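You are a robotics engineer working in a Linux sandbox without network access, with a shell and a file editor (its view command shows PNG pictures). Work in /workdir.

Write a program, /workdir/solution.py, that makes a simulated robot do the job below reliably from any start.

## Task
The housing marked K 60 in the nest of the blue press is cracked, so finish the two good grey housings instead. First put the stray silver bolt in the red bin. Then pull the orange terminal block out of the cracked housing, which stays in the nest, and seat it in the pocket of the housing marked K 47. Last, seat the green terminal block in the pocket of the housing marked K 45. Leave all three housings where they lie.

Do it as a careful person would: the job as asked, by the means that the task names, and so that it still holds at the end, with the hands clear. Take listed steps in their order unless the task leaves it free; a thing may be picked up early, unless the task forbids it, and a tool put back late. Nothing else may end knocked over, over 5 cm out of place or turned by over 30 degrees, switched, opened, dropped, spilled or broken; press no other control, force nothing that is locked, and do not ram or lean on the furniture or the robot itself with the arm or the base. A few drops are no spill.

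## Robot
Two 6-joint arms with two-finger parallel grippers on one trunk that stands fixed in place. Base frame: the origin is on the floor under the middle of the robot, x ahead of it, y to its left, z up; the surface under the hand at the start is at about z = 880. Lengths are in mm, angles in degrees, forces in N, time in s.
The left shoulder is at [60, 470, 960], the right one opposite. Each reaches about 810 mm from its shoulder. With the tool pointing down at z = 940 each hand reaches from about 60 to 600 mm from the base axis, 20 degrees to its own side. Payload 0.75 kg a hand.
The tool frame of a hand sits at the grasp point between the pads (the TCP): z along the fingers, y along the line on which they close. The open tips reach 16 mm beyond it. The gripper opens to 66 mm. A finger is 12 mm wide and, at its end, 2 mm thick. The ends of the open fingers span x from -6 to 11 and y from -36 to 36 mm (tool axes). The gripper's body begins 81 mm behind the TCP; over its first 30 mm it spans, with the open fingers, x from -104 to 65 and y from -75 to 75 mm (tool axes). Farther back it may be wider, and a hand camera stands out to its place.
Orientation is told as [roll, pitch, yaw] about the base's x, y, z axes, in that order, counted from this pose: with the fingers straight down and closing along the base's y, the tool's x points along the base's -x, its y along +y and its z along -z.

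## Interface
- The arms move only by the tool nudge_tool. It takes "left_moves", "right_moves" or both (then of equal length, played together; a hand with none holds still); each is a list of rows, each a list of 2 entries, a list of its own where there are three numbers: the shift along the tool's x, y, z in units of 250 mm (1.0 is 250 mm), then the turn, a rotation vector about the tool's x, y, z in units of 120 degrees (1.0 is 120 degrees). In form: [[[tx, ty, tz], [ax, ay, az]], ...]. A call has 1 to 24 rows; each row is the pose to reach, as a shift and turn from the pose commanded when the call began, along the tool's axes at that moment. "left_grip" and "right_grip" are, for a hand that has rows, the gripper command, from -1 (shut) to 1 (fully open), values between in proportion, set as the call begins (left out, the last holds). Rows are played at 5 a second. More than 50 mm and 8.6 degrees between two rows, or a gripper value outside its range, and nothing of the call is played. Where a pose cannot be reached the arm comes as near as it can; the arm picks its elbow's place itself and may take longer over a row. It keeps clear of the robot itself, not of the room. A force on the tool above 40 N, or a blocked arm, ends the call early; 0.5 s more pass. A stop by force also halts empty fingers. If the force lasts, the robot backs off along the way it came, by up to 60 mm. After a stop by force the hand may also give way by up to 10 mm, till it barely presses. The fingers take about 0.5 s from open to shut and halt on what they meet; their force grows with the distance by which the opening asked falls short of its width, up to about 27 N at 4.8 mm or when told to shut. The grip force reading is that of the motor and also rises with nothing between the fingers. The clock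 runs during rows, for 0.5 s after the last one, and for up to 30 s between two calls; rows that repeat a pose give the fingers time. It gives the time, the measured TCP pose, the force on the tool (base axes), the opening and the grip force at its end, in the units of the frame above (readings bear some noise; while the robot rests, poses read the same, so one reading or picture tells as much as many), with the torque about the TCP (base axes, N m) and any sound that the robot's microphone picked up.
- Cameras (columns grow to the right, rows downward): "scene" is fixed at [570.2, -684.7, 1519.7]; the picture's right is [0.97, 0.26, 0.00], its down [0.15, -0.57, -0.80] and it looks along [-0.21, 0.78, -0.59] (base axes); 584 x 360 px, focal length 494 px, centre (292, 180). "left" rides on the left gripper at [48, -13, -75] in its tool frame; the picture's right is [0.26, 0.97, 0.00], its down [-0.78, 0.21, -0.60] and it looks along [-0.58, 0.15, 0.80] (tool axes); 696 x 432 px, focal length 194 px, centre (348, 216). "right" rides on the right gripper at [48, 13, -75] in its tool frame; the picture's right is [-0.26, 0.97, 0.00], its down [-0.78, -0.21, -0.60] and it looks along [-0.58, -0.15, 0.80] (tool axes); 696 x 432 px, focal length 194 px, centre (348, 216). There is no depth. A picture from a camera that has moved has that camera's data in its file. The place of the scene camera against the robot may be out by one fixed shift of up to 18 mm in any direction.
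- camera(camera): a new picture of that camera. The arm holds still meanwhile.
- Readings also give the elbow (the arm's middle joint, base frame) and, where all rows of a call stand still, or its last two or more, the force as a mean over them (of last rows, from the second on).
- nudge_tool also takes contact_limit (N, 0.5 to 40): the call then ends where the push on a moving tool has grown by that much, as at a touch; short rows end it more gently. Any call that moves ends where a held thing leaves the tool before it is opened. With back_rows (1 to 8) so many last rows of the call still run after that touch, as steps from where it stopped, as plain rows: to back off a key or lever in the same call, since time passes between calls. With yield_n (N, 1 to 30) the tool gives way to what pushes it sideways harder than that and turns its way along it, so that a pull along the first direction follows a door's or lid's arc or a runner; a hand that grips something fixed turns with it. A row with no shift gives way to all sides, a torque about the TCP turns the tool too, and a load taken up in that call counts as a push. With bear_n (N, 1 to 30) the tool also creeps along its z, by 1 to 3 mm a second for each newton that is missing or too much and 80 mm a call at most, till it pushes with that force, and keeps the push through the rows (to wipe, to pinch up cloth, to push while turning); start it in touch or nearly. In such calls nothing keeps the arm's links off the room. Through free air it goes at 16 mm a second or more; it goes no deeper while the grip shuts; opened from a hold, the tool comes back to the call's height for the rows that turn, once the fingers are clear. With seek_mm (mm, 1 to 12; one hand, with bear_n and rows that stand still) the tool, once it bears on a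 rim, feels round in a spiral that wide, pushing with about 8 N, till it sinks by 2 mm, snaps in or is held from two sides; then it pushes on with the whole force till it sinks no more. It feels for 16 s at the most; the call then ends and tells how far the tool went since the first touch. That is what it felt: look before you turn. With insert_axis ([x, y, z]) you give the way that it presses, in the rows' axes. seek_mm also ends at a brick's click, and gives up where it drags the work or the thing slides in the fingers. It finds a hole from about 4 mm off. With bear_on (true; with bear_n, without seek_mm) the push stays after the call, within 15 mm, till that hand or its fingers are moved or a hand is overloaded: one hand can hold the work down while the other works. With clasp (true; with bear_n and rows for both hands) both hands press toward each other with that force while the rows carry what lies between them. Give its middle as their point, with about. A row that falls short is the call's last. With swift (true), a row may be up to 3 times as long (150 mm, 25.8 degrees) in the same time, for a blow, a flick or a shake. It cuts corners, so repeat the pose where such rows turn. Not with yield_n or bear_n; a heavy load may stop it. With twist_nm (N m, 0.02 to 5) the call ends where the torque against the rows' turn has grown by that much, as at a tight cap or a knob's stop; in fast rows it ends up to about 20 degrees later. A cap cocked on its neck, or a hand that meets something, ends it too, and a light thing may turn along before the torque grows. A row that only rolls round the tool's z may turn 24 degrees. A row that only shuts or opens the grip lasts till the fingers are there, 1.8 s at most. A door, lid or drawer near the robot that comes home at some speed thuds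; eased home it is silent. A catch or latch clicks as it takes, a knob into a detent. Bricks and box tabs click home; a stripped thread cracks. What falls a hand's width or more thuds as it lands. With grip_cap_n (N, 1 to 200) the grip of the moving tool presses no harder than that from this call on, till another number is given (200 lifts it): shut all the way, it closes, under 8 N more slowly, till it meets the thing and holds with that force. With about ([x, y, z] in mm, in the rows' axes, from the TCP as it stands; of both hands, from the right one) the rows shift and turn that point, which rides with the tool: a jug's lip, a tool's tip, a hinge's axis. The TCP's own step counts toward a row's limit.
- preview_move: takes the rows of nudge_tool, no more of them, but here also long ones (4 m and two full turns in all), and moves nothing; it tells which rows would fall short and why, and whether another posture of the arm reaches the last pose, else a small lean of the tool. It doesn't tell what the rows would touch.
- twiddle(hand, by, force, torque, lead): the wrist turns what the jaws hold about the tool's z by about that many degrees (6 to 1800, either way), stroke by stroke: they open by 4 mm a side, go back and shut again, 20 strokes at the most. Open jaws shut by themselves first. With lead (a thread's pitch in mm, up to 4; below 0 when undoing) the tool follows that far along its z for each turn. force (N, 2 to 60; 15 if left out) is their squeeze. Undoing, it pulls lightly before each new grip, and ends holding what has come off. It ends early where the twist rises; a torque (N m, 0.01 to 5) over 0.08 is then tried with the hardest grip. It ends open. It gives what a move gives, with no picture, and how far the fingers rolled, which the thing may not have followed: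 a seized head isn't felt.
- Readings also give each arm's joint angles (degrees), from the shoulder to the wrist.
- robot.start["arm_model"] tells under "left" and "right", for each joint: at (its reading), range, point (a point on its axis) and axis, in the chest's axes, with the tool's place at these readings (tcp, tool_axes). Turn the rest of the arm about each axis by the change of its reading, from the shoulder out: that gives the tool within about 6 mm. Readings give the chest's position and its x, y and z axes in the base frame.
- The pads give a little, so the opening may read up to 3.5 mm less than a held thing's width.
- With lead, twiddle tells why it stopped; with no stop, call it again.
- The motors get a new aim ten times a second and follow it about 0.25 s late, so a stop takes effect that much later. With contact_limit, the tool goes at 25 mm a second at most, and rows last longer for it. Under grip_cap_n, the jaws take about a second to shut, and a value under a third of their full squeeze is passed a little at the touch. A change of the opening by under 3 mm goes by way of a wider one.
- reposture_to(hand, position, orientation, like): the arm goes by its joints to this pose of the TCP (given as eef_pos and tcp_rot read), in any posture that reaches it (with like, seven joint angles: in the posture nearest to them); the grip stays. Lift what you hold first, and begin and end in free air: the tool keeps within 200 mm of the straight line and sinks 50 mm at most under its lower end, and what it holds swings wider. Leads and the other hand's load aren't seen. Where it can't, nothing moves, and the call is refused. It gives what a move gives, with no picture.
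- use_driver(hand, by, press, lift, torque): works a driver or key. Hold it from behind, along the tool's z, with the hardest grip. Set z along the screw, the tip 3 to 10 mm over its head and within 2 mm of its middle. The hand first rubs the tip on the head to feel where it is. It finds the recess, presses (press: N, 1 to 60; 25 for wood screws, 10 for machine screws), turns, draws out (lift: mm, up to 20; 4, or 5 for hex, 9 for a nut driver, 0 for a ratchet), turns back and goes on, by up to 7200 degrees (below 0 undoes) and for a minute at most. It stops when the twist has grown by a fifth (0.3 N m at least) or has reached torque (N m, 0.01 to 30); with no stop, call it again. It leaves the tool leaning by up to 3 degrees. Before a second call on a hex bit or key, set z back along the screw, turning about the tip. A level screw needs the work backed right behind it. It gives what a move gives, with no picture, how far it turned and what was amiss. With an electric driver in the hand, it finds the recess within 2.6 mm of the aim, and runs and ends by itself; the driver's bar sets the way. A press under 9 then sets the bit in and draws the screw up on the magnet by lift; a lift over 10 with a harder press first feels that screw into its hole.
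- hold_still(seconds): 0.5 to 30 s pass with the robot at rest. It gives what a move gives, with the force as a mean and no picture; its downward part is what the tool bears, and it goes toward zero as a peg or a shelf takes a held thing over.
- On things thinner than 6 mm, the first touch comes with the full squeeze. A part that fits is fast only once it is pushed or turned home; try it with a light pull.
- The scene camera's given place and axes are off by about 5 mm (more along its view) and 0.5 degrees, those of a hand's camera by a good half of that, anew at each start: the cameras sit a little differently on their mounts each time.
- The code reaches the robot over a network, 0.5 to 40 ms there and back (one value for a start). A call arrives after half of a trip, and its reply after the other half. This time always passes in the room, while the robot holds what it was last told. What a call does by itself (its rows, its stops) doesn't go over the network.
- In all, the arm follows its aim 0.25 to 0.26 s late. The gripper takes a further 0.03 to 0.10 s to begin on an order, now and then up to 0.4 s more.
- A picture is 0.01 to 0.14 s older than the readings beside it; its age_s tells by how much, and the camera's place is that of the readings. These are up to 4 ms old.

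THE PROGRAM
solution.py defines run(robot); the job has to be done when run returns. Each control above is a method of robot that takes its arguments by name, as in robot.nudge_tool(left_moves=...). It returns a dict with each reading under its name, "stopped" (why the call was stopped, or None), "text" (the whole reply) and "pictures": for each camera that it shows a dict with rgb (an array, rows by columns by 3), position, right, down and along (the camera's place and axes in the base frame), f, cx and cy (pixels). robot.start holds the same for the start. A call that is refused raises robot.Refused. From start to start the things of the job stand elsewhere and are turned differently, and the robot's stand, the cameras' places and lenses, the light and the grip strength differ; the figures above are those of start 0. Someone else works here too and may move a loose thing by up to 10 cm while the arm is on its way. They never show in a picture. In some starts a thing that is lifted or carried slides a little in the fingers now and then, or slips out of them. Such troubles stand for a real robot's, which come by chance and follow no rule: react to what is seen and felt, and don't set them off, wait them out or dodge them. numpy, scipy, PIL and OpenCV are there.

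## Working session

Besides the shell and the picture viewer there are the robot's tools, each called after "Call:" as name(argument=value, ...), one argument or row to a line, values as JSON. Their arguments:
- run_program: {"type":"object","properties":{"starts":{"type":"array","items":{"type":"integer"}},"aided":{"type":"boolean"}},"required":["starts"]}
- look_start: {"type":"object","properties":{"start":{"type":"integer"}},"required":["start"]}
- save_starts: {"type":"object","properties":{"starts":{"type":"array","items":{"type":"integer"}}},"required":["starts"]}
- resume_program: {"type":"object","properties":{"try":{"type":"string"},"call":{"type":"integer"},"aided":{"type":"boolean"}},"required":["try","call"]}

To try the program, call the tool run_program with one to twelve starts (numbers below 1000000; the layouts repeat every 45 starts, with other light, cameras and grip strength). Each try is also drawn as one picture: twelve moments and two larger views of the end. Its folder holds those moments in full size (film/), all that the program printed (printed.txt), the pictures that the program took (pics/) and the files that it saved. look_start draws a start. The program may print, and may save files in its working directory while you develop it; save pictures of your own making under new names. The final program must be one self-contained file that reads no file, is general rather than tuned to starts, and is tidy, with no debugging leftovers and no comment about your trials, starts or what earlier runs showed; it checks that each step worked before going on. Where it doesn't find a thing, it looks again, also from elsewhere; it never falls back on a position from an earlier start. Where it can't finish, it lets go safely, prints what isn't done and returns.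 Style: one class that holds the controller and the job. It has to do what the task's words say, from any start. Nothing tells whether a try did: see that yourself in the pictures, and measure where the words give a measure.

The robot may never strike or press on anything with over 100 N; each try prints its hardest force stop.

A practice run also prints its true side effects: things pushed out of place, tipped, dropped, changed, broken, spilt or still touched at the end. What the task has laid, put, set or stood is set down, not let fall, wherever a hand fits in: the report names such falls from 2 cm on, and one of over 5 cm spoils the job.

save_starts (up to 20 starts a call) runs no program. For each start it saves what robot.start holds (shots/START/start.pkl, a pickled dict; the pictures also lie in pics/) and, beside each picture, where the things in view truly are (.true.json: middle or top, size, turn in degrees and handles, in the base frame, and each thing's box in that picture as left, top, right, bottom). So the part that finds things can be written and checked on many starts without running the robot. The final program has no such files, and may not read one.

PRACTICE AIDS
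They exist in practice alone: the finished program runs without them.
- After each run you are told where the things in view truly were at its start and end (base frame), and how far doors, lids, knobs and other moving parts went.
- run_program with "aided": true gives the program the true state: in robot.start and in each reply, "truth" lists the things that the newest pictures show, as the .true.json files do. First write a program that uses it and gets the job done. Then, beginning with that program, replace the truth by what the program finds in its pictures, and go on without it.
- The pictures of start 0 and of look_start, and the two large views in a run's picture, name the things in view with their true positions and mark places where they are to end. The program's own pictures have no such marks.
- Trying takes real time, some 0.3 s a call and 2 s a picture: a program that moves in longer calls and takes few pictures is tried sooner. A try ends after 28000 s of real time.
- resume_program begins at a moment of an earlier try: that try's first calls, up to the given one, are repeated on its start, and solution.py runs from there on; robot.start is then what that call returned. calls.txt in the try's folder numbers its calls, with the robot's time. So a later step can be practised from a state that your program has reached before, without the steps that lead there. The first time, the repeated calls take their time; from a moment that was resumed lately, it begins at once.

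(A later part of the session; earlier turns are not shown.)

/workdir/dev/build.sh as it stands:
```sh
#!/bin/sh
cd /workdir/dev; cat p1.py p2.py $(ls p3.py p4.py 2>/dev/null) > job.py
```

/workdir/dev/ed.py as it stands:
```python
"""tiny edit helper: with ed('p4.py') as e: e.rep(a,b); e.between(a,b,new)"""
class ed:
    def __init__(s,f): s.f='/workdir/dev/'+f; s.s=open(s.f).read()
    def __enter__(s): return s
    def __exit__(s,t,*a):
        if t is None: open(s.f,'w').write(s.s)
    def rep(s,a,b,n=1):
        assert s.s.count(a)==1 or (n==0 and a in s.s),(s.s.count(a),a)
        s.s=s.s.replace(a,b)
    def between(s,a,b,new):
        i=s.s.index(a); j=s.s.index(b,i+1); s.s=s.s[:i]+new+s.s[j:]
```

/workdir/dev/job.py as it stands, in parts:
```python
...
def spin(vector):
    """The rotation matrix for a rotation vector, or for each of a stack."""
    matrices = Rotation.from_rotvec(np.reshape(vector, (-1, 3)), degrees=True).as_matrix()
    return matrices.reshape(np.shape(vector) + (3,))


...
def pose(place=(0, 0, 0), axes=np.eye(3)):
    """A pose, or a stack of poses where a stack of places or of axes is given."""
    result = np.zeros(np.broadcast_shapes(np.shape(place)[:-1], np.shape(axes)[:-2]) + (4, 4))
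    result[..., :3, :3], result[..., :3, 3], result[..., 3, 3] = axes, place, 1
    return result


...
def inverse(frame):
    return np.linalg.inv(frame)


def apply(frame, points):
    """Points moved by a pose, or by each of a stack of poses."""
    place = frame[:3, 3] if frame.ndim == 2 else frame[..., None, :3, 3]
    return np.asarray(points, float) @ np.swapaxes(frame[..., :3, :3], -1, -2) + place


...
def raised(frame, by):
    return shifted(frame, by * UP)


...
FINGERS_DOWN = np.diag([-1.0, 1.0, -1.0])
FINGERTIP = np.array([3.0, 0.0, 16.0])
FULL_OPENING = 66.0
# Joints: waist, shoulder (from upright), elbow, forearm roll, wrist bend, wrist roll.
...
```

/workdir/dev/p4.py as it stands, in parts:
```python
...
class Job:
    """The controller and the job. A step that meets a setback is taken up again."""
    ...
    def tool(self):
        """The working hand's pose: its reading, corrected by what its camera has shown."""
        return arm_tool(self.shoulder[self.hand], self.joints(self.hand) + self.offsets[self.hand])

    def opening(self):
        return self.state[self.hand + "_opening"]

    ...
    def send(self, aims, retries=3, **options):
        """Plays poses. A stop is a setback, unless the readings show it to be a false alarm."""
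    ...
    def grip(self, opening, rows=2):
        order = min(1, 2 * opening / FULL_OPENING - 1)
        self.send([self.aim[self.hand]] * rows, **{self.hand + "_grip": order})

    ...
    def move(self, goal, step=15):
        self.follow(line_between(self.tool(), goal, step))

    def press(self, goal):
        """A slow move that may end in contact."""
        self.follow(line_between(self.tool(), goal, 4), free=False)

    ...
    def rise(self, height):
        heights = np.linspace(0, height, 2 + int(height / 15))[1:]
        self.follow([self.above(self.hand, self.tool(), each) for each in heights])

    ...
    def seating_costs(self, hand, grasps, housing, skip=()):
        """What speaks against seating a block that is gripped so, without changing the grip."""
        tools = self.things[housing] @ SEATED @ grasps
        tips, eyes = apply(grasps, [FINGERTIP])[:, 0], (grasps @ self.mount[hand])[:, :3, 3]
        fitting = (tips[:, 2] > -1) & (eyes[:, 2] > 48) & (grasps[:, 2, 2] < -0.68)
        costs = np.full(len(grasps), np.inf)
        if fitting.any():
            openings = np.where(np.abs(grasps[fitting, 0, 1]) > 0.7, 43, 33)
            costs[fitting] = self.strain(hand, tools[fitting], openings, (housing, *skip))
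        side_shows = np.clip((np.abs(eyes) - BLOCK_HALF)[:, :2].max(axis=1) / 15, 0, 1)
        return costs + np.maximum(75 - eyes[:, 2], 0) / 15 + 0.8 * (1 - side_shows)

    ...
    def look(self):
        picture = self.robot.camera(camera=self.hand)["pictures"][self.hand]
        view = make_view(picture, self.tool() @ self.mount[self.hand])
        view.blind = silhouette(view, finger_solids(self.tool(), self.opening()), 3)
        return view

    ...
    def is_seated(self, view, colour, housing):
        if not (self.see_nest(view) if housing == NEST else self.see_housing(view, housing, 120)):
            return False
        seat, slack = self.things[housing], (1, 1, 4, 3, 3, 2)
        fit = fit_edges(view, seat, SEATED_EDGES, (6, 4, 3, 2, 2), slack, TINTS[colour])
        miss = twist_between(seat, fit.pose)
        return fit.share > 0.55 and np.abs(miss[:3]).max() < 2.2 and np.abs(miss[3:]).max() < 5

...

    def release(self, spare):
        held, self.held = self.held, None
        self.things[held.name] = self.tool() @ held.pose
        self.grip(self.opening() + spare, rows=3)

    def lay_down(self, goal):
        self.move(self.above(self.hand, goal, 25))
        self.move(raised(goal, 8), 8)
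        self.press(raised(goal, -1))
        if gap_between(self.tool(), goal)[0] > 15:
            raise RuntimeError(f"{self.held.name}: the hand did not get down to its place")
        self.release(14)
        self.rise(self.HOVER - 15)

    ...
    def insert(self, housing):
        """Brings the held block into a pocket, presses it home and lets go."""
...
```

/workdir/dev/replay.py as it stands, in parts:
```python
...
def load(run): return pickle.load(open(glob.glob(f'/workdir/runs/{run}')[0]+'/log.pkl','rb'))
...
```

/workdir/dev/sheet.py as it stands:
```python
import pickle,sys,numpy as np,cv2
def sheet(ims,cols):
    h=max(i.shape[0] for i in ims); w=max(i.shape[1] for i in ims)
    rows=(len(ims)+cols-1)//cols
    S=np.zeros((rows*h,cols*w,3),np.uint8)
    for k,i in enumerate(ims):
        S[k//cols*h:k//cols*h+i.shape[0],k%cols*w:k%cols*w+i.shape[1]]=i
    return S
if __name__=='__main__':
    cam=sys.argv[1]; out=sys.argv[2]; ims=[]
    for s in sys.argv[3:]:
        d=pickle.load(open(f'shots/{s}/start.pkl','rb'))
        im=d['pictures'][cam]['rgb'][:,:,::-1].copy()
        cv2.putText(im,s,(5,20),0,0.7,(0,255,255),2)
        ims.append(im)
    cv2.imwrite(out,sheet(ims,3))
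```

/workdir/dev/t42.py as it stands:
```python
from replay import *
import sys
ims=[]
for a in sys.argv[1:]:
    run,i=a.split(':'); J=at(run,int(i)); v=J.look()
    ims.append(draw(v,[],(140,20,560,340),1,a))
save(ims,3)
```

Call:
run_program(
  starts=[154,142,184,185,182,189,192,196],
  aided=true,
)

```text
start 154: the program ran to its end; ended at 594 s after 272 calls; force stops 0; side effects: housing tipped; reject bin was pushed out of place; housing was pushed out of place; housing is still touched; reject bin is still touched; block is still touched; picture: runs/031_start154/film.png
truly, at the start (base frame, mm): bolt middle [424.0, -160.0, 899.0], turned -118.0 degrees; red reject bin middle [306.0, -22.0, 920.0], turned 90.0 degrees; terminal block middle [658.0, -28.0, 931.0], turned -90.0 degrees; K 47 pocket top [418.0, -209.0, 888.0], turned -90.0 degrees; terminal block middle [656.0, 175.0, 893.0], turned 84.0 degrees; K 45 pocket top [346.0, 259.0, 888.0], turned 21.0 degrees; switch housing middle [362.0, 278.0, 892.0], turned 21.0 degrees; switch housing middle [430.0, -231.0, 892.0], turned -90.0 degrees; press lever middle [679.0, -32.0, 1196.0], turned to -0.0 degrees (shut 0.0, open 70.0); press ram middle [684.0, -77.0, 1074.0], slid to -0.0 (shut -1.0, open 52.0)
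truly, at the end (base frame, mm): bolt middle [418.0, -147.0, 888.0], turned -146.0 degrees; red reject bin middle [170.0, 154.0, 904.0], turned 90.0 degrees; terminal block middle [305.0, -461.0, 1103.0], turned 86.0 degrees; K 47 pocket top [317.0, -463.0, 1097.0], turned 86.0 degrees; terminal block middle [656.0, 175.0, 893.0], turned 84.0 degrees; K 45 pocket top [338.0, 269.0, 888.0], turned 14.0 degrees; switch housing middle [310.0, -441.0, 1087.0], turned 86.0 degrees; switch housing middle [357.0, 286.0, 892.0], turned 14.0 degrees; test fixture clamp middle [638.0, -513.0, 1064.0], turned to 0.0 degrees (shut 90.0, open 0.0); test fixture tilting table middle [693.0, -487.0, 1010.0], turned to 0.0 degrees (shut 0.0, open 65.0)
truly, parts that move: press lever turns from 0 (shut) to 70 (open) degrees: -0 at the start, -0 to -0 on the way, -0 at the end; press ram slides from -1 (shut) to 52 (open) mm: -0 at the start, -0 to -0 on the way, -0 at the end; test fixture clamp turns from 90 (shut) to 0 (open) degrees: 0 at the start, 0 to 0 on the way, 0 at the end; test fixture tilting table turns from 0 (shut) to 65 (open) degrees: 0 at the start, 0 to 0 on the way, 0 at the end; marking die slides from 0 (shut) to 11 (open) mm: -0 at the start, -0 to -0 on the way, -0 at the end; test fixture clamp spindle slides from 0 (shut) to 8 (open) mm: 0 at the start, 0 to 0 on the way, 0 at the end; test fixture clamp pad slides from 0 (shut) to 3 (open) mm: -0 at the start, -0 to -0 on the way, -0 at the end
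Setback: orange: slipped out of the fingers
Setback: the orange block is not to be seen
Not done: seating the orange block in K 47; seating the green block in K 45

start 142: the program ran to its end; ended at 553 s after 249 calls; force stops 0; side effects: none; picture: runs/031_start142/film.png
truly, at the start (base frame, mm): bolt middle [424.0, -210.0, 899.0], turned -118.0 degrees; red reject bin middle [382.0, -51.0, 920.0], turned 17.0 degrees; terminal block middle [658.0, -78.0, 931.0], turned -90.0 degrees; K 47 pocket top [418.0, -259.0, 888.0], turned -90.0 degrees; terminal block middle [532.0, 263.0, 893.0], turned -34.0 degrees; K 45 pocket top [423.0, 143.0, 888.0], turned 45.0 degrees; switch housing middle [430.0, 167.0, 892.0], turned 45.0 degrees; switch housing middle [430.0, -281.0, 892.0], turned -90.0 degrees; press lever middle [679.0, -82.0, 1196.0], turned to -0.0 degrees (shut 0.0, open 70.0); press ram middle [684.0, -127.0, 1074.0], slid to -0.0 (shut -1.0, open 52.0)
truly, at the end (base frame, mm): bolt middle [424.0, -210.0, 899.0], turned -118.0 degrees; red reject bin middle [382.0, -51.0, 920.0], turned 17.0 degrees; terminal block middle [658.0, -78.0, 931.0], turned -90.0 degrees; K 47 pocket top [418.0, -259.0, 888.0], turned -90.0 degrees; terminal block middle [447.0, -91.0, 897.0], turned 32.0 degrees; K 45 pocket top [423.0, 143.0, 888.0], turned 45.0 degrees; switch housing middle [430.0, -281.0, 892.0], turned -90.0 degrees; test fixture clamp middle [638.0, -563.0, 1064.0], turned to 0.0 degrees (shut 90.0, open 0.0); switch housing middle [430.0, 167.0, 892.0], turned 45.0 degrees; test fixture tilting table middle [693.0, -537.0, 1010.0], turned to 0.0 degrees (shut 0.0, open 65.0)
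truly, parts that move: press lever turns from 0 (shut) to 70 (open) degrees: -0 at the start, -0 to -0 on the way, -0 at the end; press ram slides from -1 (shut) to 52 (open) mm: -0 at the start, -0 to -0 on the way, -0 at the end; test fixture tilting table turns from 0 (shut) to 65 (open) degrees: 0 at the start, 0 to 0 on the way, 0 at the end; marking die slides from 0 (shut) to 11 (open) mm: -0 at the start, -0 to -0 on the way, -0 at the end; test fixture clamp turns from 90 (shut) to 0 (open) degrees: 0 at the start, 0 to 0 on the way, 0 at the end
Setback: green: the fingers closed on nothing
Setback: green: slipped out of the fingers
Setback: green: not where it was
Setback: green: not where it was
Setback: green: not where it was
Setback: green: not where it was
Setback: green: not where it was
Setback: green: not where it was
Setback: green: not where it was
Setback: green: not where it was
Not done: seating the green block in K 45

start 184: the program ran to its end; ended at 160 s after 116 calls; force stops 0; side effects: none; picture: runs/031_start184/film.png
truly, at the start (base frame, mm): bolt middle [424.0, -160.0, 899.0], turned -118.0 degrees; red reject bin middle [450.0, 2.0, 920.0], turned 90.0 degrees; terminal block middle [658.0, -28.0, 931.0], turned -90.0 degrees; K 47 pocket top [418.0, -209.0, 888.0], turned -90.0 degrees; terminal block middle [588.0, 98.0, 893.0], turned -173.0 degrees; K 45 pocket top [282.0, 237.0, 888.0], turned -63.0 degrees; switch housing middle [303.0, 223.0, 892.0], turned -63.0 degrees; switch housing middle [430.0, -231.0, 892.0], turned -90.0 degrees; press ram middle [684.0, -77.0, 1074.0], slid to -0.0 (shut -1.0, open 52.0); press lever middle [679.0, -32.0, 1196.0], turned to -0.0 degrees (shut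 0.0, open 70.0)
truly, at the end (base frame, mm): bolt middle [424.0, -160.0, 899.0], turned -118.0 degrees; red reject bin middle [455.0, 72.0, 920.0], turned 90.0 degrees; terminal block middle [658.0, -28.0, 931.0], turned -90.0 degrees; K 47 pocket top [418.0, -209.0, 888.0], turned -90.0 degrees; terminal block middle [282.0, 238.0, 901.0], turned -63.0 degrees; K 45 pocket top [282.0, 238.0, 888.0], turned -63.0 degrees; test fixture clamp middle [638.0, -513.0, 1064.0], turned to 0.0 degrees (shut 90.0, open 0.0); switch housing middle [303.0, 224.0, 892.0], turned -63.0 degrees; switch housing middle [430.0, -231.0, 892.0], turned -90.0 degrees; test fixture tilting table middle [693.0, -487.0, 1010.0], turned to 0.0 degrees (shut 0.0, open 65.0)
truly, parts that move: press ram slides from -1 (shut) to 52 (open) mm: -0 at the start, -0 to -0 on the way, -0 at the end; press lever turns from 0 (shut) to 70 (open) degrees: -0 at the start, -0 to -0 on the way, -0 at the end; test fixture tilting table turns from 0 (shut) to 65 (open) degrees: 0 at the start, 0 to 0 on the way, 0 at the end; marking die slides from 0 (shut) to 11 (open) mm: -0 at the start, -0 to -0 on the way, -0 at the end; test fixture clamp turns from 90 (shut) to 0 (open) degrees: 0 at the start, 0 to 0 on the way, 0 at the end
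Setback: green: slipped out of the fingers
The job is done.

start 185: the program ran to its end; ended at 607 s after 285 calls; force stops 0; side effects: none; picture: runs/031_start185/film.png
truly, at the start (base frame, mm): bolt middle [424.0, -260.0, 899.0], turned -118.0 degrees; red reject bin middle [288.0, -84.0, 920.0], turned 90.0 degrees; terminal block middle [658.0, -128.0, 931.0], turned -90.0 degrees; K 47 pocket top [418.0, -309.0, 888.0], turned -90.0 degrees; terminal block middle [532.0, 0.0, 893.0], turned -26.0 degrees; K 45 pocket top [348.0, 114.0, 888.0], turned -174.0 degrees; switch housing middle [430.0, -331.0, 892.0], turned -90.0 degrees; press lever middle [679.0, -132.0, 1196.0], turned to -0.0 degrees (shut 0.0, open 70.0); press ram middle [684.0, -177.0, 1074.0], slid to -0.0 (shut -1.0, open 52.0); switch housing middle [327.0, 100.0, 892.0], turned -174.0 degrees; cracked housing middle [670.0, -150.0, 922.0], turned -90.0 degrees
truly, at the end (base frame, mm): bolt middle [288.0, -85.0, 892.0], turned -90.0 degrees; red reject bin middle [288.0, -84.0, 920.0], turned 90.0 degrees; terminal block middle [342.0, -27.0, 902.0], turned -95.0 degrees; K 47 pocket top [418.0, -310.0, 888.0], turned -90.0 degrees; terminal block middle [532.0, 0.0, 893.0], turned -26.0 degrees; K 45 pocket top [348.0, 114.0, 888.0], turned -174.0 degrees; switch housing middle [430.0, -332.0, 892.0], turned -90.0 degrees; test fixture clamp middle [638.0, -613.0, 1064.0], turned to 0.0 degrees (shut 90.0, open 0.0); test fixture tilting table middle [693.0, -587.0, 1010.0], turned to 0.0 degrees (shut 0.0, open 65.0); switch housing middle [327.0, 100.0, 892.0], turned -174.0 degrees
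truly, parts that move: press lever turns from 0 (shut) to 70 (open) degrees: -0 at the start, -0 to -0 on the way, -0 at the end; press ram slides from -1 (shut) to 52 (open) mm: -0 at the start, -0 to -0 on the way, -0 at the end; test fixture clamp turns from 90 (shut) to 0 (open) degrees: 0 at the start, 0 to 0 on the way, 0 at the end; test fixture tilting table turns from 0 (shut) to 65 (open) degrees: 0 at the start, 0 to 0 on the way, 0 at the end; marking die slides from 0 (shut) to 11 (open) mm: -0 at the start, -0 to -0 on the way, -0 at the end; test fixture clamp spindle slides from 0 (shut) to 8 (open) mm: 0 at the start, 0 to 0 on the way, 0 at the end
Setback: orange: slipped out of the fingers
Setback: orange: no hand can get a grip
Setback: orange: not where it was
Setback: orange: not where it was
Setback: orange: not where it was
Setback: orange: not where it was
Setback: orange: not where it was
Setback: orange: not where it was
Setback: orange: not where it was
Setback: orange: not where it was
Setback: orange: not where it was
Setback: orange: not where it was
Setback: orange: not where it was
Setback: orange: not where it was
Setback: orange: not where it was
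Not done: seating the orange block in K 47; seating the green block in K 45

start 182: the program ran to its end; ended at 333 s after 228 calls; force stops 0; side effects: none; picture: runs/031_start182/film.png
truly, at the start (base frame, mm): bolt middle [424.0, -160.0, 899.0], turned -118.0 degrees; red reject bin middle [430.0, -11.0, 920.0], turned -84.0 degrees; terminal block middle [658.0, -28.0, 931.0], turned -90.0 degrees; K 47 pocket top [418.0, -209.0, 888.0], turned -90.0 degrees; terminal block middle [652.0, 161.0, 893.0], turned -23.0 degrees; K 45 pocket top [453.0, 299.0, 888.0], turned -169.0 degrees; switch housing middle [430.0, -231.0, 892.0], turned -90.0 degrees; switch housing middle [434.0, 283.0, 892.0], turned -169.0 degrees; press lever middle [679.0, -32.0, 1196.0], turned to -0.0 degrees (shut 0.0, open 70.0); press ram middle [684.0, -77.0, 1074.0], slid to -0.0 (shut -1.0, open 52.0)
truly, at the end (base frame, mm): bolt middle [350.0, -11.0, 892.0], turned -142.0 degrees; red reject bin middle [373.0, -7.0, 920.0], turned -84.0 degrees; terminal block middle [418.0, -207.0, 901.0], turned -90.0 degrees; K 47 pocket top [418.0, -208.0, 888.0], turned -90.0 degrees; terminal block middle [652.0, 161.0, 893.0], turned -23.0 degrees; K 45 pocket top [453.0, 299.0, 888.0], turned -169.0 degrees; switch housing middle [434.0, 283.0, 892.0], turned -169.0 degrees; test fixture clamp middle [638.0, -513.0, 1064.0], turned to 0.0 degrees (shut 90.0, open 0.0); switch housing middle [430.0, -230.0, 892.0], turned -90.0 degrees; test fixture clamp spindle middle [638.0, -498.0, 1044.0], slid to 0.0 (shut 0.0, open 8.0); test fixture tilting table middle [693.0, -487.0, 1010.0], turned to 0.0 degrees (shut 0.0, open 65.0)
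truly, parts that move: press lever turns from 0 (shut) to 70 (open) degrees: -0 at the start, -0 to -0 on the way, -0 at the end; press ram slides from -1 (shut) to 52 (open) mm: -0 at the start, -0 to -0 on the way, -0 at the end; test fixture tilting table turns from 0 (shut) to 65 (open) degrees: 0 at the start, 0 to 0 on the way, 0 at the end; marking die slides from 0 (shut) to 11 (open) mm: -0 at the start, -0 to -0 on the way, -0 at the end; test fixture clamp turns from 90 (shut) to 0 (open) degrees: 0 at the start, 0 to 0 on the way, 0 at the end; test fixture clamp spindle slides from 0 (shut) to 8 (open) mm: 0 at the start, 0 to 0 on the way, 0 at the end
Setback: orange: slipped out of the fingers
Setback: orange: not where it was
Setback: orange: not where it was
Setback: orange: not where it was
Setback: orange: not where it was
Setback: orange: not where it was
Setback: orange: not where it was
Setback: orange: not where it was
Setback: orange: not where it was
Setback: orange: not where it was
Setback: K 47: not where it was
The job is done.

start 189: the program ran to its end; ended at 375 s after 235 calls; force stops 0; side effects: none; picture: runs/031_start189/film.png
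truly, at the start (base frame, mm): bolt middle [424.0, -60.0, 899.0], turned -118.0 degrees; red reject bin middle [326.0, 73.0, 920.0], turned 154.0 degrees; terminal block middle [658.0, 72.0, 931.0], turned -90.0 degrees; K 47 pocket top [418.0, -109.0, 888.0], turned -90.0 degrees; terminal block middle [590.0, 278.0, 893.0], turned -107.0 degrees; K 45 pocket top [409.0, 246.0, 888.0], turned 90.0 degrees; switch housing middle [397.0, 268.0, 892.0], turned 90.0 degrees; switch housing middle [430.0, -131.0, 892.0], turned -90.0 degrees; press ram middle [684.0, 23.0, 1074.0], slid to -0.0 (shut -1.0, open 52.0); press lever middle [679.0, 68.0, 1196.0], turned to -0.0 degrees (shut 0.0, open 70.0)
truly, at the end (base frame, mm): bolt middle [350.0, 80.0, 892.0], turned -142.0 degrees; red reject bin middle [326.0, 73.0, 920.0], turned 154.0 degrees; terminal block middle [420.0, -107.0, 901.0], turned -90.0 degrees; K 47 pocket top [419.0, -108.0, 888.0], turned -90.0 degrees; terminal block middle [590.0, 278.0, 893.0], turned -107.0 degrees; K 45 pocket top [409.0, 246.0, 888.0], turned 90.0 degrees; switch housing middle [397.0, 268.0, 892.0], turned 90.0 degrees; test fixture clamp middle [638.0, -413.0, 1064.0], turned to 0.0 degrees (shut 90.0, open 0.0); test fixture tilting table middle [693.0, -387.0, 1010.0], turned to 0.0 degrees (shut 0.0, open 65.0); switch housing middle [431.0, -130.0, 892.0], turned -90.0 degrees
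truly, parts that move: press ram slides from -1 (shut) to 52 (open) mm: -0 at the start, -0 to -0 on the way, -0 at the end; press lever turns from 0 (shut) to 70 (open) degrees: -0 at the start, -0 to -0 on the way, -0 at the end; test fixture clamp turns from 90 (shut) to 0 (open) degrees: 0 at the start, 0 to 0 on the way, 0 at the end; test fixture tilting table turns from 0 (shut) to 65 (open) degrees: 0 at the start, 0 to 0 on the way, 0 at the end; marking die slides from 0 (shut) to 11 (open) mm: -0 at the start, -0 to -0 on the way, -0 at the end
Setback: orange: slipped out of the fingers
Setback: left hand: out of reach
Setback: orange: not where it was
Setback: orange: not where it was
The job is done.

start 192: the program ran to its end; ended at 421 s after 260 calls; force stops 0; side effects: none; picture: runs/031_start192/film.png
truly, at the start (base frame, mm): bolt middle [424.0, -160.0, 899.0], turned -117.0 degrees; red reject bin middle [448.0, -36.0, 920.0], turned 158.0 degrees; terminal block middle [658.0, -28.0, 931.0], turned -90.0 degrees; K 47 pocket top [418.0, -209.0, 888.0], turned -90.0 degrees; terminal block middle [634.0, 288.0, 893.0], turned -175.0 degrees; K 45 pocket top [453.0, 233.0, 888.0], turned 171.0 degrees; switch housing middle [429.0, 224.0, 892.0], turned 171.0 degrees; switch housing middle [430.0, -231.0, 892.0], turned -90.0 degrees; press lever middle [679.0, -32.0, 1196.0], turned to -0.0 degrees (shut 0.0, open 70.0); press ram middle [684.0, -77.0, 1074.0], slid to -0.0 (shut -1.0, open 52.0)
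truly, at the end (base frame, mm): bolt middle [456.0, -30.0, 892.0], turned -139.0 degrees; red reject bin middle [437.0, -35.0, 920.0], turned 161.0 degrees; terminal block middle [419.0, -208.0, 901.0], turned -90.0 degrees; K 47 pocket top [419.0, -208.0, 888.0], turned -90.0 degrees; terminal block middle [634.0, 288.0, 893.0], turned -175.0 degrees; K 45 pocket top [453.0, 233.0, 888.0], turned 171.0 degrees; test fixture clamp middle [638.0, -513.0, 1064.0], turned to 0.0 degrees (shut 90.0, open 0.0); test fixture clamp spindle middle [638.0, -498.0, 1044.0], slid to 0.0 (shut 0.0, open 8.0); switch housing middle [431.0, -230.0, 892.0], turned -90.0 degrees; switch housing middle [429.0, 224.0, 892.0], turned 171.0 degrees; test fixture tilting table middle [693.0, -487.0, 1010.0], turned to 0.0 degrees (shut 0.0, open 65.0)
truly, parts that move: press lever turns from 0 (shut) to 70 (open) degrees: -0 at the start, -0 to -0 on the way, -0 at the end; press ram slides from -1 (shut) to 52 (open) mm: -0 at the start, -0 to -0 on the way, -0 at the end; test fixture tilting table turns from 0 (shut) to 65 (open) degrees: 0 at the start, 0 to 0 on the way, 0 at the end; marking die slides from 0 (shut) to 11 (open) mm: -0 at the start, -0 to -0 on the way, -0 at the end; test fixture clamp spindle slides from 0 (shut) to 8 (open) mm: 0 at the start, 0 to 0 on the way, 0 at the end; test fixture clamp turns from 90 (shut) to 0 (open) degrees: 0 at the start, 0 to 0 on the way, 0 at the end
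Setback: orange: slipped out of the fingers
Setback: orange: not where it was
Setback: orange: not where it was
Setback: orange: not where it was
Setback: orange: not where it was
Setback: orange: not where it was
The job is done.

start 196: the program ran to its end; ended at 200 s after 144 calls; force stops 0; side effects: none; picture: runs/031_start196/film.png
truly, at the start (base frame, mm): bolt middle [424.0, -210.0, 899.0], turned -118.0 degrees; red reject bin middle [425.0, -70.0, 920.0], turned -89.0 degrees; terminal block middle [658.0, -78.0, 931.0], turned -90.0 degrees; K 47 pocket top [418.0, -259.0, 888.0], turned -90.0 degrees; terminal block middle [626.0, 109.0, 893.0], turned 87.0 degrees; K 45 pocket top [347.0, 156.0, 888.0], turned -151.0 degrees; switch housing middle [334.0, 135.0, 892.0], turned -151.0 degrees; switch housing middle [430.0, -281.0, 892.0], turned -90.0 degrees; press lever middle [679.0, -82.0, 1196.0], turned to -0.0 degrees (shut 0.0, open 70.0); press ram middle [684.0, -127.0, 1074.0], slid to -0.0 (shut -1.0, open 52.0); cracked housing middle [670.0, -100.0, 922.0], turned -90.0 degrees
truly, at the end (base frame, mm): bolt middle [421.0, -74.0, 892.0], turned -116.0 degrees; red reject bin middle [428.0, -61.0, 920.0], turned -89.0 degrees; terminal block middle [419.0, -260.0, 901.0], turned -89.0 degrees; K 47 pocket top [418.0, -260.0, 888.0], turned -90.0 degrees; terminal block middle [626.0, 109.0, 893.0], turned 87.0 degrees; K 45 pocket top [347.0, 156.0, 888.0], turned -151.0 degrees; switch housing middle [430.0, -282.0, 892.0], turned -90.0 degrees; test fixture clamp middle [638.0, -563.0, 1064.0], turned to 0.0 degrees (shut 90.0, open 0.0); test fixture clamp spindle middle [638.0, -548.0, 1044.0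], slid to 0.0 (shut 0.0, open 8.0); test fixture tilting table middle [693.0, -537.0, 1010.0], turned to 0.0 degrees (shut 0.0, open 65.0); switch housing middle [334.0, 135.0, 892.0], turned -151.0 degrees
truly, parts that move: press lever turns from 0 (shut) to 70 (open) degrees: -0 at the start, -0 to -0 on the way, -0 at the end; press ram slides from -1 (shut) to 52 (open) mm: -0 at the start, -0 to -0 on the way, -0 at the end; test fixture clamp turns from 90 (shut) to 0 (open) degrees: 0 at the start, 0 to 0 on the way, 0 at the end; test fixture tilting table turns from 0 (shut) to 65 (open) degrees: 0 at the start, 0 to 0 on the way, 0 at the end; marking die slides from 0 (shut) to 11 (open) mm: -0 at the start, -0 to -0 on the way, -0 at the end; test fixture clamp spindle slides from 0 (shut) to 8 (open) mm: 0 at the start, 0 to 0 on the way, 0 at the end
Setback: orange: slipped out of the fingers
The job is done.
```

```bash
cd /workdir/dev; ./sm 031_start154 | head -70
```

```text
 1 TRUE bolt [ 424 -160 899 -118 64]
 1 TRUE terminal block [656 175 893 84 0]
 1 TRUE switch housing [ 430 -231 892 -90 0]
 11 > pull_orange t=27
 13 > pick orange (orange,K 60) t=31
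 30 > set_down [ 59.9 -470. 960.1] t=48
 34 XX travel orange: slipped out of the fingers
 37 TRUE terminal block [485 -83 893 -81 90]
 44 > pick orange (orange) t=75
 58 > set_down [ 59.9 -470. 960.1] t=88
 66 TRUE terminal block [ 487 -364 893 -149 90]
 66 > pick orange (orange) t=105
 80 > insert K 47 t=121
109 TRUE bolt [ 418 -147 888 -146 60]
109 TRUE terminal block [ 416 -206 945 -90 17]
109 TRUE switch housing [ 425 -227 931 -90 17]
113 TRUE terminal block [ 425 -207 985 116 63]
113 TRUE switch housing [ 419 -187 969 116 63]
116 TRUE terminal block [ 422 -203 985 -153 63]
116 TRUE switch housing [ 403 -210 969 -153 63]
122 TRUE terminal block [ 435 -211 986 -124 78]
122 TRUE switch housing [ 418 -224 972 -124 77]
125 TRUE red reject bin [307 -13 920 92 0]
125 TRUE terminal block [ 382 -172 984 131 62]
125 TRUE switch housing [ 371 -155 968 131 61]
128 TRUE terminal block [ 393 -170 986 -109 77]
128 TRUE switch housing [ 381 -187 972 -109 76]
131 TRUE red reject bin [313 13 920 91 0]
131 TRUE terminal block [ 329 -146 986 132 61]
131 TRUE switch housing [ 318 -129 970 132 61]
134 TRUE terminal block [ 342 -144 986 -109 76]
134 TRUE switch housing [ 329 -162 972 -109 76]
138 TRUE red reject bin [315 26 920 91 0]
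138 TRUE terminal block [ 327 -129 986 -4 76]
138 TRUE switch housing [ 347 -136 972 -4 76]
140 TRUE terminal block [ 309 -460 1100 87 61]
140 TRUE switch housing [ 313 -440 1085 87 61]
143 TRUE terminal block [ 484 -168 987 116 60]
143 TRUE switch housing [ 477 -148 971 116 60]
146 TRUE terminal block [ 522 -173 987 -169 90]
146 TRUE switch housing [ 499 -167 975 -169 90]
150 TRUE terminal block [ 482 -141 986 41 89]
150 TRUE switch housing [ 504 -135 974 41 89]
153 TRUE terminal block [ 320 -154 984 132 60]
153 TRUE switch housing [ 308 -137 969 132 60]
156 TRUE terminal block [ 337 -155 986 -109 75]
156 TRUE switch housing [ 324 -173 972 -109 75]
160 TRUE terminal block [ 321 -138 986 -4 75]
160 TRUE switch housing [ 341 -146 971 -4 75]
163 TRUE terminal block [ 311 -210 985 131 60]
163 TRUE switch housing [ 299 -193 969 131 60]
166 TRUE terminal block [ 323 -211 985 -109 75]
166 TRUE switch housing [ 311 -228 971 -109 75]
169 TRUE terminal block [ 260 -186 984 146 60]
169 TRUE switch housing [ 245 -173 968 146 60]
172 TRUE terminal block [ 274 -182 984 -94 75]
172 TRUE switch housing [ 267 -202 970 -94 75]
176 TRUE terminal block [ 255 -170 984 11 75]
176 TRUE switch housing [ 276 -173 970 11 75]
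180 TRUE terminal block [ 514 -316 990 102 60]
180 TRUE switch housing [ 513 -296 974 101 60]
184 TRUE terminal block [ 521 -324 991 -124 74]
184 TRUE switch housing [ 505 -338 977 -124 74]
188 TRUE terminal block [ 465 -282 983 116 60]
188 TRUE switch housing [ 458 -262 967 116 60]
191 TRUE terminal block [ 478 -284 988 -124 74]
191 TRUE switch housing [ 461 -297 973 -124 74]
195 TRUE terminal block [ 466 -265 986 -19 75]
195 TRUE switch housing [ 484 -277 972 -19 75]
198 TRUE terminal block [ 437 -329 985 101 60]
```

```bash
cd /workdir/dev; ./tr 031_start154 65 110; python - <<'E'
from replay import *
L=load('031_start154')
for i in range(76,114):
    if L[i][0]=='nudge_tool': print(i,L[i][1].get('right_grip'),L[i][2]['right_opening'],L[i][2]['right_finger_force'],L[i][2]['right_contact_force'],L[i][2]['right_eef_pos'])
E
python t42.py 031_start154:66 031_start154:80 031_start154:84 031_start154:104 031_start154:109 031_start154:113 2>&1 | tail -1
```

```text
 65 travel <498 -374 1011.0 y-165 t180> err [ 0.4 -0.3 0.5] q [12 28 65 4 86 -6]
 66 TRUE terminal block [ 487 -364 893 -149 90]
 66 find_block -> {pose=<495 -374 893.4 y-150 t89> share=0.77 count=61 marks=14.80 cover=0.89 score=1.83 sure=True}
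 66 see_block True <494 -374 893.4 y-150 t90> [0.70 55 12]
 66 > pick orange (orange) t=105
 66 ranked_grasps ('orange',) {hand=right pose=<2 -21 9.1 y80 t134> opening=54.33 cost=3.54}
 66 ranked_grasps ('orange', 'bin') {hand=right pose=<2 -21 9.1 y80 t134> opening=54.33 cost=3.54}
 67 travel <508 -412 994.7 y-70 t135> err [0.6 0.8 1.7] q [ -8 41 58 43 102 -120]
 68 see_block True <493 -375 892.8 y-150 t90> [0.79 110 35]
 68 ranked_grasps ('orange',) {hand=right pose=<2 -21 9.1 y80 t134> opening=54.33 cost=2.97}
 68 ranked_grasps ('orange', 'bin') {hand=right pose=<2 -21 9.1 y80 t134> opening=54.33 cost=2.97}
 70 move <501 -397 964.1 y-70 t135> 15 err [-0.8 -0.8 -0.6] q [ -7 41 65 43 97 -124]
 71 see_block True <493 -375 893.1 y-150 t90> [0.78 109 42]
 72 move <496 -384 939.4 y-70 t135> 15 err [-0.3 -0.4 -0.4] q [ -5 41 70 43 92 -126]
 73 see_block True <493 -375 893.2 y-150 t90> [0.83 115 45]
 74 move <496 -384 924.5 y-70 t135> 15 err [ 0.2 -0.6 0.6] q [ -5 43 70 43 90 -127]
 75 see_block True <493 -375 893.0 y-150 t90> [0.71 82 25]
 76 move <496 -384 914.3 y-70 t135> 5 err [-0.7 -0.7 -0.1] q [ -5 43 71 43 89 -128]
 77 see_block True <493 -376 893.4 y-149 t90> [0.63 73 19]
 80 see_held_block True [ 5.6 -0.4 23.3 100.3 101.7 43.8] [0.80 89 30]
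 80 > insert K 47 t=121
 82 travel <365 -183 969.3 y5 t134> err [-1.8 -3. -3.6] q [ 60 11 110 -51 47 -94]
 83 see_held_block True [ 5.9 -0.3 22.8 100.4 102. 43.8] [0.77 85 28]
 83 misfit K 47 130 -> [-30.1 -45.4 49. 0.1 -0.1 4.7]
 84 travel <406 -218 941.6 y1 t136> err [-0.6 -1. -3.2] q [ 51 15 110 -54 42 -92]
 85 see_held_block True [ 6. -0.3 22.6 100.3 101.9 43.9] [0.86 95 28]
 85 misfit K 47 -> [ 1.1 -0.5 25.8 -1.5 -0.1 -0.1]
 86 move <405 -218 928.2 y1 t134> 6 err [-1.9 -2.5 -2.1] q [ 52 17 111 -58 40 -87]
 87 see_held_block True [ 6.1 -0.3 22.3 100.3 101.8 43.8] [0.84 93 29]
 87 misfit K 47 -> [ 2.6 -2.4 14.2 -0.6 -0.1 0.1]
 88 move <406 -218 927.8 y1 t134> 6 err [-0.8 -0.6 -1.2] q [ 52 17 111 -58 41 -86]
 89 see_held_block True [ 6.2 -0.2 22. 99.7 101.4 44.1] [0.76 84 26]
 89 misfit K 47 -> [ 0.6 -1. 14.8 -1.1 -0.1 -0.1]
 90 move <406 -218 927.5 y1 t134> 6 err [-0.4 -1.5 -1.6] q [ 52 17 111 -60 40 -85]
 91 see_held_block True [ 6.2 -0.2 21.6 99.4 101. 44.5] [0.76 84 26]
 91 misfit K 47 -> [ 1.9 -0.9 14.5 -0.9 -0.1 -0.2]
 92 move <406 -217 927.1 y1 t133> 6 err [-0.9 0.2 -1.5] q [ 52 17 112 -62 40 -83]
 93 see_held_block True [ 6.2 -0.2 21.5 99.1 100.8 44.8] [0.72 80 24]
 93 misfit K 47 -> [-0.3 -1.1 14.4 -0.5 -0.2 0.4]
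 95 see_held_block True [ 6.2 -0.2 21.6 99.3 100.9 44.7] [0.81 67 28]
 95 misfit K 47 -> [ 0.4 -1. 7.4 0.3 0.1 0.2]
 95 depth_in K 47 -> 4.47
 97 see_held_block True [ 6.2 -0.2 21.8 99.6 101.1 44.5] [0.85 74 30]
 97 misfit K 47 -> [ 1.1 -0.7 3.9 0.2 0.1 0.2]
 97 depth_in K 47 -> 8.01
 99 sink 3 -> None
100 see_held_block True [ 6.2 -0.2 21.8 99.7 101.2 44.4] [0.95 75 33]
100 misfit K 47 -> [ 1. -0.6 1.7 0.8 -0.1 -0. ]
101 sink 3 -> None
102 see_held_block True [ 6.2 -0.2 21.8 99.9 101.3 44.5] [0.89 72 31]
102 misfit K 47 -> [ 0.9 -0.7 1.5 1.3 -0.5 0.5]
103 sink 3 -> None
104 see_held_block True [ 6.2 -0.2 21.9 99.9 101.4 44.4] [0.88 71 29]
104 misfit K 47 -> [ 0.9 -0.6 1.4 1.1 -0.6 0.2]
105 > release 6 t=144
107 move <410 -216 933.1 y2 t133> 7 err [-1.6 -0.7 -1.6] q [ 52 17 111 -60 41 -86]
109 TRUE bolt [ 418 -147 888 -146 60]
109 TRUE terminal block [ 416 -206 945 -90 17]
109 TRUE switch housing [ 425 -227 931 -90 17]
109 see_housing False <431 -215 900.1 y-91 t0> [0.14 16 -12]
109 is_seated orange K 47 -> False
109 > seat orange K 47 t=153
76 None 54.3 0.1 [3.4, -0.8, 5.5] [496.0, -374.2, 922.9]
78 -1.0 36.1 21.2 [-0.6, -0.7, 4.9] [495.8, -373.3, 922.1]
79 None 36.1 22.0 [1.0, 1.6, -8.4] [496.7, -376.6, 954.2]
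81 None 36.1 21.9 [10.4, 11.4, -1.4] [383.3, -238.1, 959.6]
82 None 36.1 22.4 [7.7, 13.1, -1.2] [352.1, -190.7, 957.3]
84 None 36.1 21.8 [-7.6, -8.6, 2.6] [396.2, -220.4, 933.2]
86 None 36.1 22.3 [0.9, 1.9, 6.2] [394.8, -222.6, 920.9]
88 None 36.1 21.6 [-6.7, -9.8, 1.4] [396.3, -220.6, 921.3]
90 None 36.1 21.9 [3.3, 3.9, 3.5] [396.8, -221.8, 920.5]
92 None 36.1 22.4 [0.9, -2.4, 4.0] [396.7, -220.1, 920.1]
94 None 36.1 21.5 [1.4, 1.8, 6.1] [396.6, -221.3, 913.2]
96 None 36.1 22.1 [-7.1, -7.2, 1.7] [397.0, -221.8, 909.9]
98 None 36.1 22.0 [-8.7, -10.5, 4.3] [397.8, -221.3, 907.9]
99 None 36.1 21.9 [-9.2, -6.9, 10.4] [399.5, -219.9, 907.4]
101 None 36.1 21.9 [-8.2, -5.6, 15.6] [400.6, -219.7, 907.4]
103 None 36.1 22.1 [-7.7, -11.0, 15.3] [401.0, -219.4, 907.3]
105 None 36.1 22.0 [1.9, 4.2, 6.2] [401.3, -219.3, 907.4]
106 0.27575757575757587 37.0 0.0 [-0.3, 0.4, 2.7] [401.3, -219.3, 907.7]
107 None 39.1 0.1 [0.3, 0.2, -10.5] [399.5, -219.2, 925.8]
108 None 39.1 0.0 [4.0, 3.5, -9.3] [394.9, -217.6, 955.2]
110 None 39.2 0.0 [-12.0, -10.3, -7.1] [417.3, -220.6, 1003.5]
111 None 39.1 0.0 [-15.4, -10.9, -6.7] [423.7, -204.0, 1011.9]
112 1 39.9 0.0 [-5.4, -2.5, -2.3] [424.6, -204.4, 1011.7]
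KeyError: 'snap'
```

View /workdir/view/a.png

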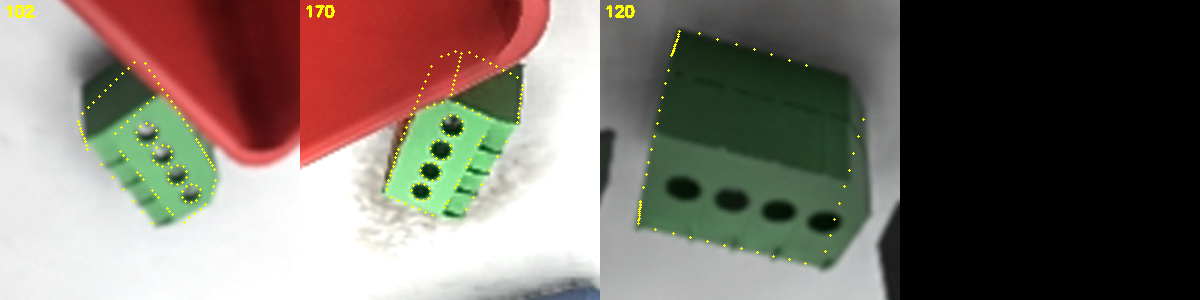

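```bash
cd /workdir/dev; cat > t50.py <<'E'
from replay import *
import sys,re,os
rows=[];other=[]
for run in sorted(os.listdir('/workdir/runs')):
    if run[:3] not in sys.argv[1:]: continue
    T=open(f'/workdir/runs/{run}/trace.txt').read().split('\n'); L=load(run)
    for l in T:
        m=re.search(r'see_held_block \w+ \[([^\]]*)\]',l)
        if m: h=np.array(m.group(1).split(),float); H=pose(h[:3],spin(h[3:]))
        m=re.search(r'misfit K.*\[([^\]]*)\]',l)
        if m: mf=np.array(m.group(1).split(),float)
        if '> insert' in l: first=apply(inverse(H),[(-2,0,16),(8,0,16)])[:,2].min()
        m=re.search(r'> release (\d+)',l)
        if m:
            i=int(l.split()[0])+1; k,o=L[i][1:]; hand=[a for a in k if 'grip' in a][0][:-5]
            short=(k[hand+'_grip']+1)*33-o[hand+'_opening']
            if m.group(1)=='6':
                c=apply(inverse(H),[(-2,0,16),(8,0,16)])[:,2].min(); rows.append((first,c,short,mf[2]))
                if c<1.5 or abs(short)>1: print(run,i,'%.1f %.1f %.1f %.1f'%rows[-1])
            else:
                other.append(short)
                if abs(short)>1: print(run,i,'other',m.group(1),short)
print(len(rows),np.percentile(rows,[0,5,50,95,100],axis=0).T,np.percentile(other,[0,5,50,95,100]))
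E
python t50.py 024 025 027 028 029 030 031
```

```text
024_start14 114 2.4 1.4 -0.6 1.0
024_start20 145 2.0 0.8 0.2 1.4
024_start22 153 4.6 2.6 -2.4 0.8
024_start24 211 2.8 1.9 -5.7 1.2
025_start49 188 -0.3 -0.9 -0.7 1.1
027_start100 124 -1.5 -2.0 -1.9 1.9
027_start95 131 2.3 1.0 0.0 1.2
027_start96 242 -0.3 -2.6 -0.6 3.6
027_start97 148 2.2 1.4 0.3 1.1
028_start117 116 3.3 1.0 -0.1 2.5
030_start183 152 -3.3 -3.4 0.2 2.9
031_start154 106 -0.3 -1.8 5.1 1.4
031_start192 175 other 14 1.2000000000000028
96 [[-3.34  1.39  3.54  5.47  8.18]
 [-3.43  0.38  3.31  6.78 10.32]
 [-5.7  -0.73  0.    0.3   5.1 ]
 [-0.3   0.3   1.1   1.82  3.6 ]] [-0.6  -0.34  0.    0.3   1.2 ]
```

```bash
cd /workdir/dev; grep -n -i -A12 "resume" tracer.py | head -50; sed -n 100,108p ../runs/031_start154/calls.txt | cut -c1-150
```

```text
74:        run,i,*done=open('/workdir/dev/resume.txt').read().split(); J=R.job=replay.at(run,int(i)); R.start=J.robot.start; R.log=[('start',{},R.start),('state',{},J.state)]; J.robot=R; J.setbacks=(RuntimeError,ValueError,cv2.error,R.Refused); np.set_printoptions(precision=1)
75-        if not hasattr(J,'aim_known'): J.aim_known=dict.fromkeys(HANDS,False)
76-        for n in done: setattr(Job,n,lambda s:True) if n!='orange' else setattr(Job,'seat',(lambda f:lambda s,c,h:c=='orange' or f(s,c,h))(Job.seat))
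77-    else: J=R.job=Job(R)
78-    try: J.run()
79-    except Exception: traceback.print_exc(file=out); raise
80-    finally:
81-        say('cpu %.0f'%(time.process_time()-t0),getattr(J,'note','')); 
82-        for n,kw,o in R.log[1:]:
83-            pack(o)
84-        pickle.dump(R.log,open('log.pkl','wb'))
100 140.6 s camera
101 142.0 s nudge_tool
102 142.0 s camera
103 143.4 s nudge_tool
104 143.4 s camera
105 144.2 s nudge_tool
106 150.1 s nudge_tool
107 151.6 s nudge_tool
108 153.1 s nudge_tool
```

```bash
cd /workdir/dev; PYTHONPATH=. python - <<'E'
from ed import ed
with ed('p4.py') as e:
    e.between('    def release(self, spare):','    def lay_down','''    def release(self, spare):
        """Lets go. Fingertips that are caught in a gap are eased out of it with a slack grip."""
        held, self.held, width = self.held, None, self.opening()
        self.things[held.name] = self.tool() @ held.pose
        for _ in range(4):
            self.grip(width + spare, rows=3)
            if self.opening() > width + 4.5:
                return
            self.grip(width + 1)
            self.press(raised(self.tool(), 4))
        raise RuntimeError(f"{held.name}: the fingers do not come free")

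''')
    e.rep('''        tips, eyes = apply(grasps, [FINGERTIP])[:, 0], (grasps @ self.mount[hand])[:, :3, 3]
        fitting = (tips[:, 2] > -1) & (eyes''','''        tips, eyes = apply(grasps, TIP_CORNERS), (grasps @ self.mount[hand])[:, :3, 3]
        fitting = (tips[..., 2].min(axis=1) > 1) & (eyes''')
with ed('p3.py') as e:
    e.rep('''FINGERTIP = np.array([3.0, 0.0, 16.0])
''','''TIP_CORNERS = np.array([(-2.0, 0.0, 16.0), (8.0, 0.0, 16.0)])
FINGERTIP = TIP_CORNERS.mean(axis=0)
''')
E
sh build.sh; echo "031_start154 104" > resume.txt; cat > ../solution.py <<'E'
import sys; sys.path.insert(0,'/workdir/dev')
import tracer, replay
from tracer import run
from job import *
def test(J):
    J.send([replay.at('031_start154',97).aim['right']])
    J.release(6); print(J.opening())
    J.move(raised(J.tool(), 20), 7); J.rise(30)
    print(J.is_seated(J.look(),'orange','K 47'))
Job.run=test
E
```

```text
(no output)
```

Call:
resume_program(
  try="031_start154",
  call=104,
  aided=true,
)

```text
start 154: the program crashed; ended at 143 s after 0 calls; force stops 0; side effects: housing is still touched; block is still touched; picture: runs/032_start154/film.png
truly, at the start (base frame, mm): bolt middle [424.0, -160.0, 899.0], turned -118.0 degrees; red reject bin middle [306.0, -22.0, 920.0], turned 90.0 degrees; terminal block middle [658.0, -28.0, 931.0], turned -90.0 degrees; K 47 pocket top [418.0, -209.0, 888.0], turned -90.0 degrees; terminal block middle [656.0, 175.0, 893.0], turned 84.0 degrees; K 45 pocket top [346.0, 259.0, 888.0], turned 21.0 degrees; switch housing middle [362.0, 278.0, 892.0], turned 21.0 degrees; switch housing middle [430.0, -231.0, 892.0], turned -90.0 degrees; press lever middle [679.0, -32.0, 1196.0], turned to -0.0 degrees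 (shut 0.0, open 70.0); press ram middle [684.0, -77.0, 1074.0], slid to -0.0 (shut -1.0, open 52.0)
truly, at the end (base frame, mm): bolt middle [425.0, -158.0, 899.0], turned -117.0 degrees; red reject bin middle [306.0, -22.0, 920.0], turned 90.0 degrees; terminal block middle [422.0, -207.0, 902.0], turned -89.0 degrees; K 47 pocket top [422.0, -206.0, 888.0], turned -90.0 degrees; terminal block middle [656.0, 175.0, 893.0], turned 84.0 degrees; K 45 pocket top [346.0, 259.0, 888.0], turned 21.0 degrees; switch housing middle [434.0, -228.0, 892.0], turned -90.0 degrees; cracked housing middle [671.0, -50.0, 922.0], turned -89.0 degrees; switch housing middle [362.0, 278.0, 892.0], turned 21.0 degrees; press ram middle [684.0, -77.0, 1074.0], slid to -0.0 (shut -1.0, open 52.0); test fixture clamp middle [638.0, -513.0, 1064.0], turned to 0.0 degrees (shut 90.0, open 0.0); test fixture tilting table middle [693.0, -487.0, 1010.0], turned to 0.0 degrees (shut 0.0, open 65.0); press lever middle [679.0, -32.0, 1196.0], turned to -0.0 degrees (shut 0.0, open 70.0)
truly, parts that move: press lever turns from 0 (shut) to 70 (open) degrees: -0 at the start, -0 to -0 on the way, -0 at the end; press ram slides from -1 (shut) to 52 (open) mm: -0 at the start, -0 to -0 on the way, -0 at the end; test fixture clamp turns from 90 (shut) to 0 (open) degrees: 0 at the start, 0 to 0 on the way, 0 at the end; test fixture tilting table turns from 0 (shut) to 65 (open) degrees: 0 at the start, 0 to 0 on the way, 0 at the end
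Traceback (most recent call last):
  File "/workdir/dev/job.py", line 2014, in run
    Job(robot).run()
    ~~~^^^^^^^
  File "/workdir/dev/job.py", line 1074, in __init__
    self.mount = {hand: self.find_mount(hand) for hand in HANDS}
                        ~~~~~~~~~~~~~~~^^^^^^
  File "/workdir/dev/job.py", line 1331, in find_mount
    picture = self.robot.start["pictures"][hand]
              ~~~~~~~~~~~~~~~~~~~~~~~~~~~~^^^^^^
KeyError: 'left'
```

```bash
cd /workdir; echo "from tracer import run" >> solution.py
```

```text
(no output)
```

Call:
resume_program(
  try="031_start154",
  call=104,
  aided=true,
)

```text
start 154: the program ran to its end; ended at 169 s after 16 calls; force stops 0; side effects: none; picture: runs/033_start154/film.png
truly, at the start (base frame, mm): bolt middle [424.0, -160.0, 899.0], turned -118.0 degrees; red reject bin middle [306.0, -22.0, 920.0], turned 90.0 degrees; terminal block middle [658.0, -28.0, 931.0], turned -90.0 degrees; K 47 pocket top [418.0, -209.0, 888.0], turned -90.0 degrees; terminal block middle [656.0, 175.0, 893.0], turned 84.0 degrees; K 45 pocket top [346.0, 259.0, 888.0], turned 21.0 degrees; switch housing middle [362.0, 278.0, 892.0], turned 21.0 degrees; switch housing middle [430.0, -231.0, 892.0], turned -90.0 degrees; press lever middle [679.0, -32.0, 1196.0], turned to -0.0 degrees (shut 0.0, open 70.0); press ram middle [684.0, -77.0, 1074.0], slid to -0.0 (shut -1.0, open 52.0)
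truly, at the end (base frame, mm): bolt middle [418.0, -154.0, 888.0], turned -133.0 degrees; red reject bin middle [306.0, -22.0, 920.0], turned 90.0 degrees; terminal block middle [421.0, -208.0, 901.0], turned -88.0 degrees; K 47 pocket top [421.0, -207.0, 888.0], turned -88.0 degrees; terminal block middle [656.0, 175.0, 893.0], turned 84.0 degrees; K 45 pocket top [346.0, 259.0, 888.0], turned 21.0 degrees; switch housing middle [434.0, -229.0, 892.0], turned -88.0 degrees; switch housing middle [362.0, 278.0, 892.0], turned 21.0 degrees; cracked housing middle [671.0, -50.0, 922.0], turned -89.0 degrees; press ram middle [684.0, -77.0, 1074.0], slid to -0.0 (shut -1.0, open 52.0); test fixture clamp middle [638.0, -513.0, 1064.0], turned to 0.0 degrees (shut 90.0, open 0.0); press lever middle [679.0, -32.0, 1196.0], turned to -0.0 degrees (shut 0.0, open 70.0); test fixture tilting table middle [693.0, -487.0, 1010.0], turned to 0.0 degrees (shut 0.0, open 65.0)
truly, parts that move: press lever turns from 0 (shut) to 70 (open) degrees: -0 at the start, -0 to -0 on the way, -0 at the end; press ram slides from -1 (shut) to 52 (open) mm: -0 at the start, -0 to -0 on the way, -0 at the end; test fixture clamp turns from 90 (shut) to 0 (open) degrees: 0 at the start, 0 to 0 on the way, 0 at the end; test fixture tilting table turns from 0 (shut) to 65 (open) degrees: 0 at the start, 0 to 0 on the way, 0 at the end
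42.1
True
```

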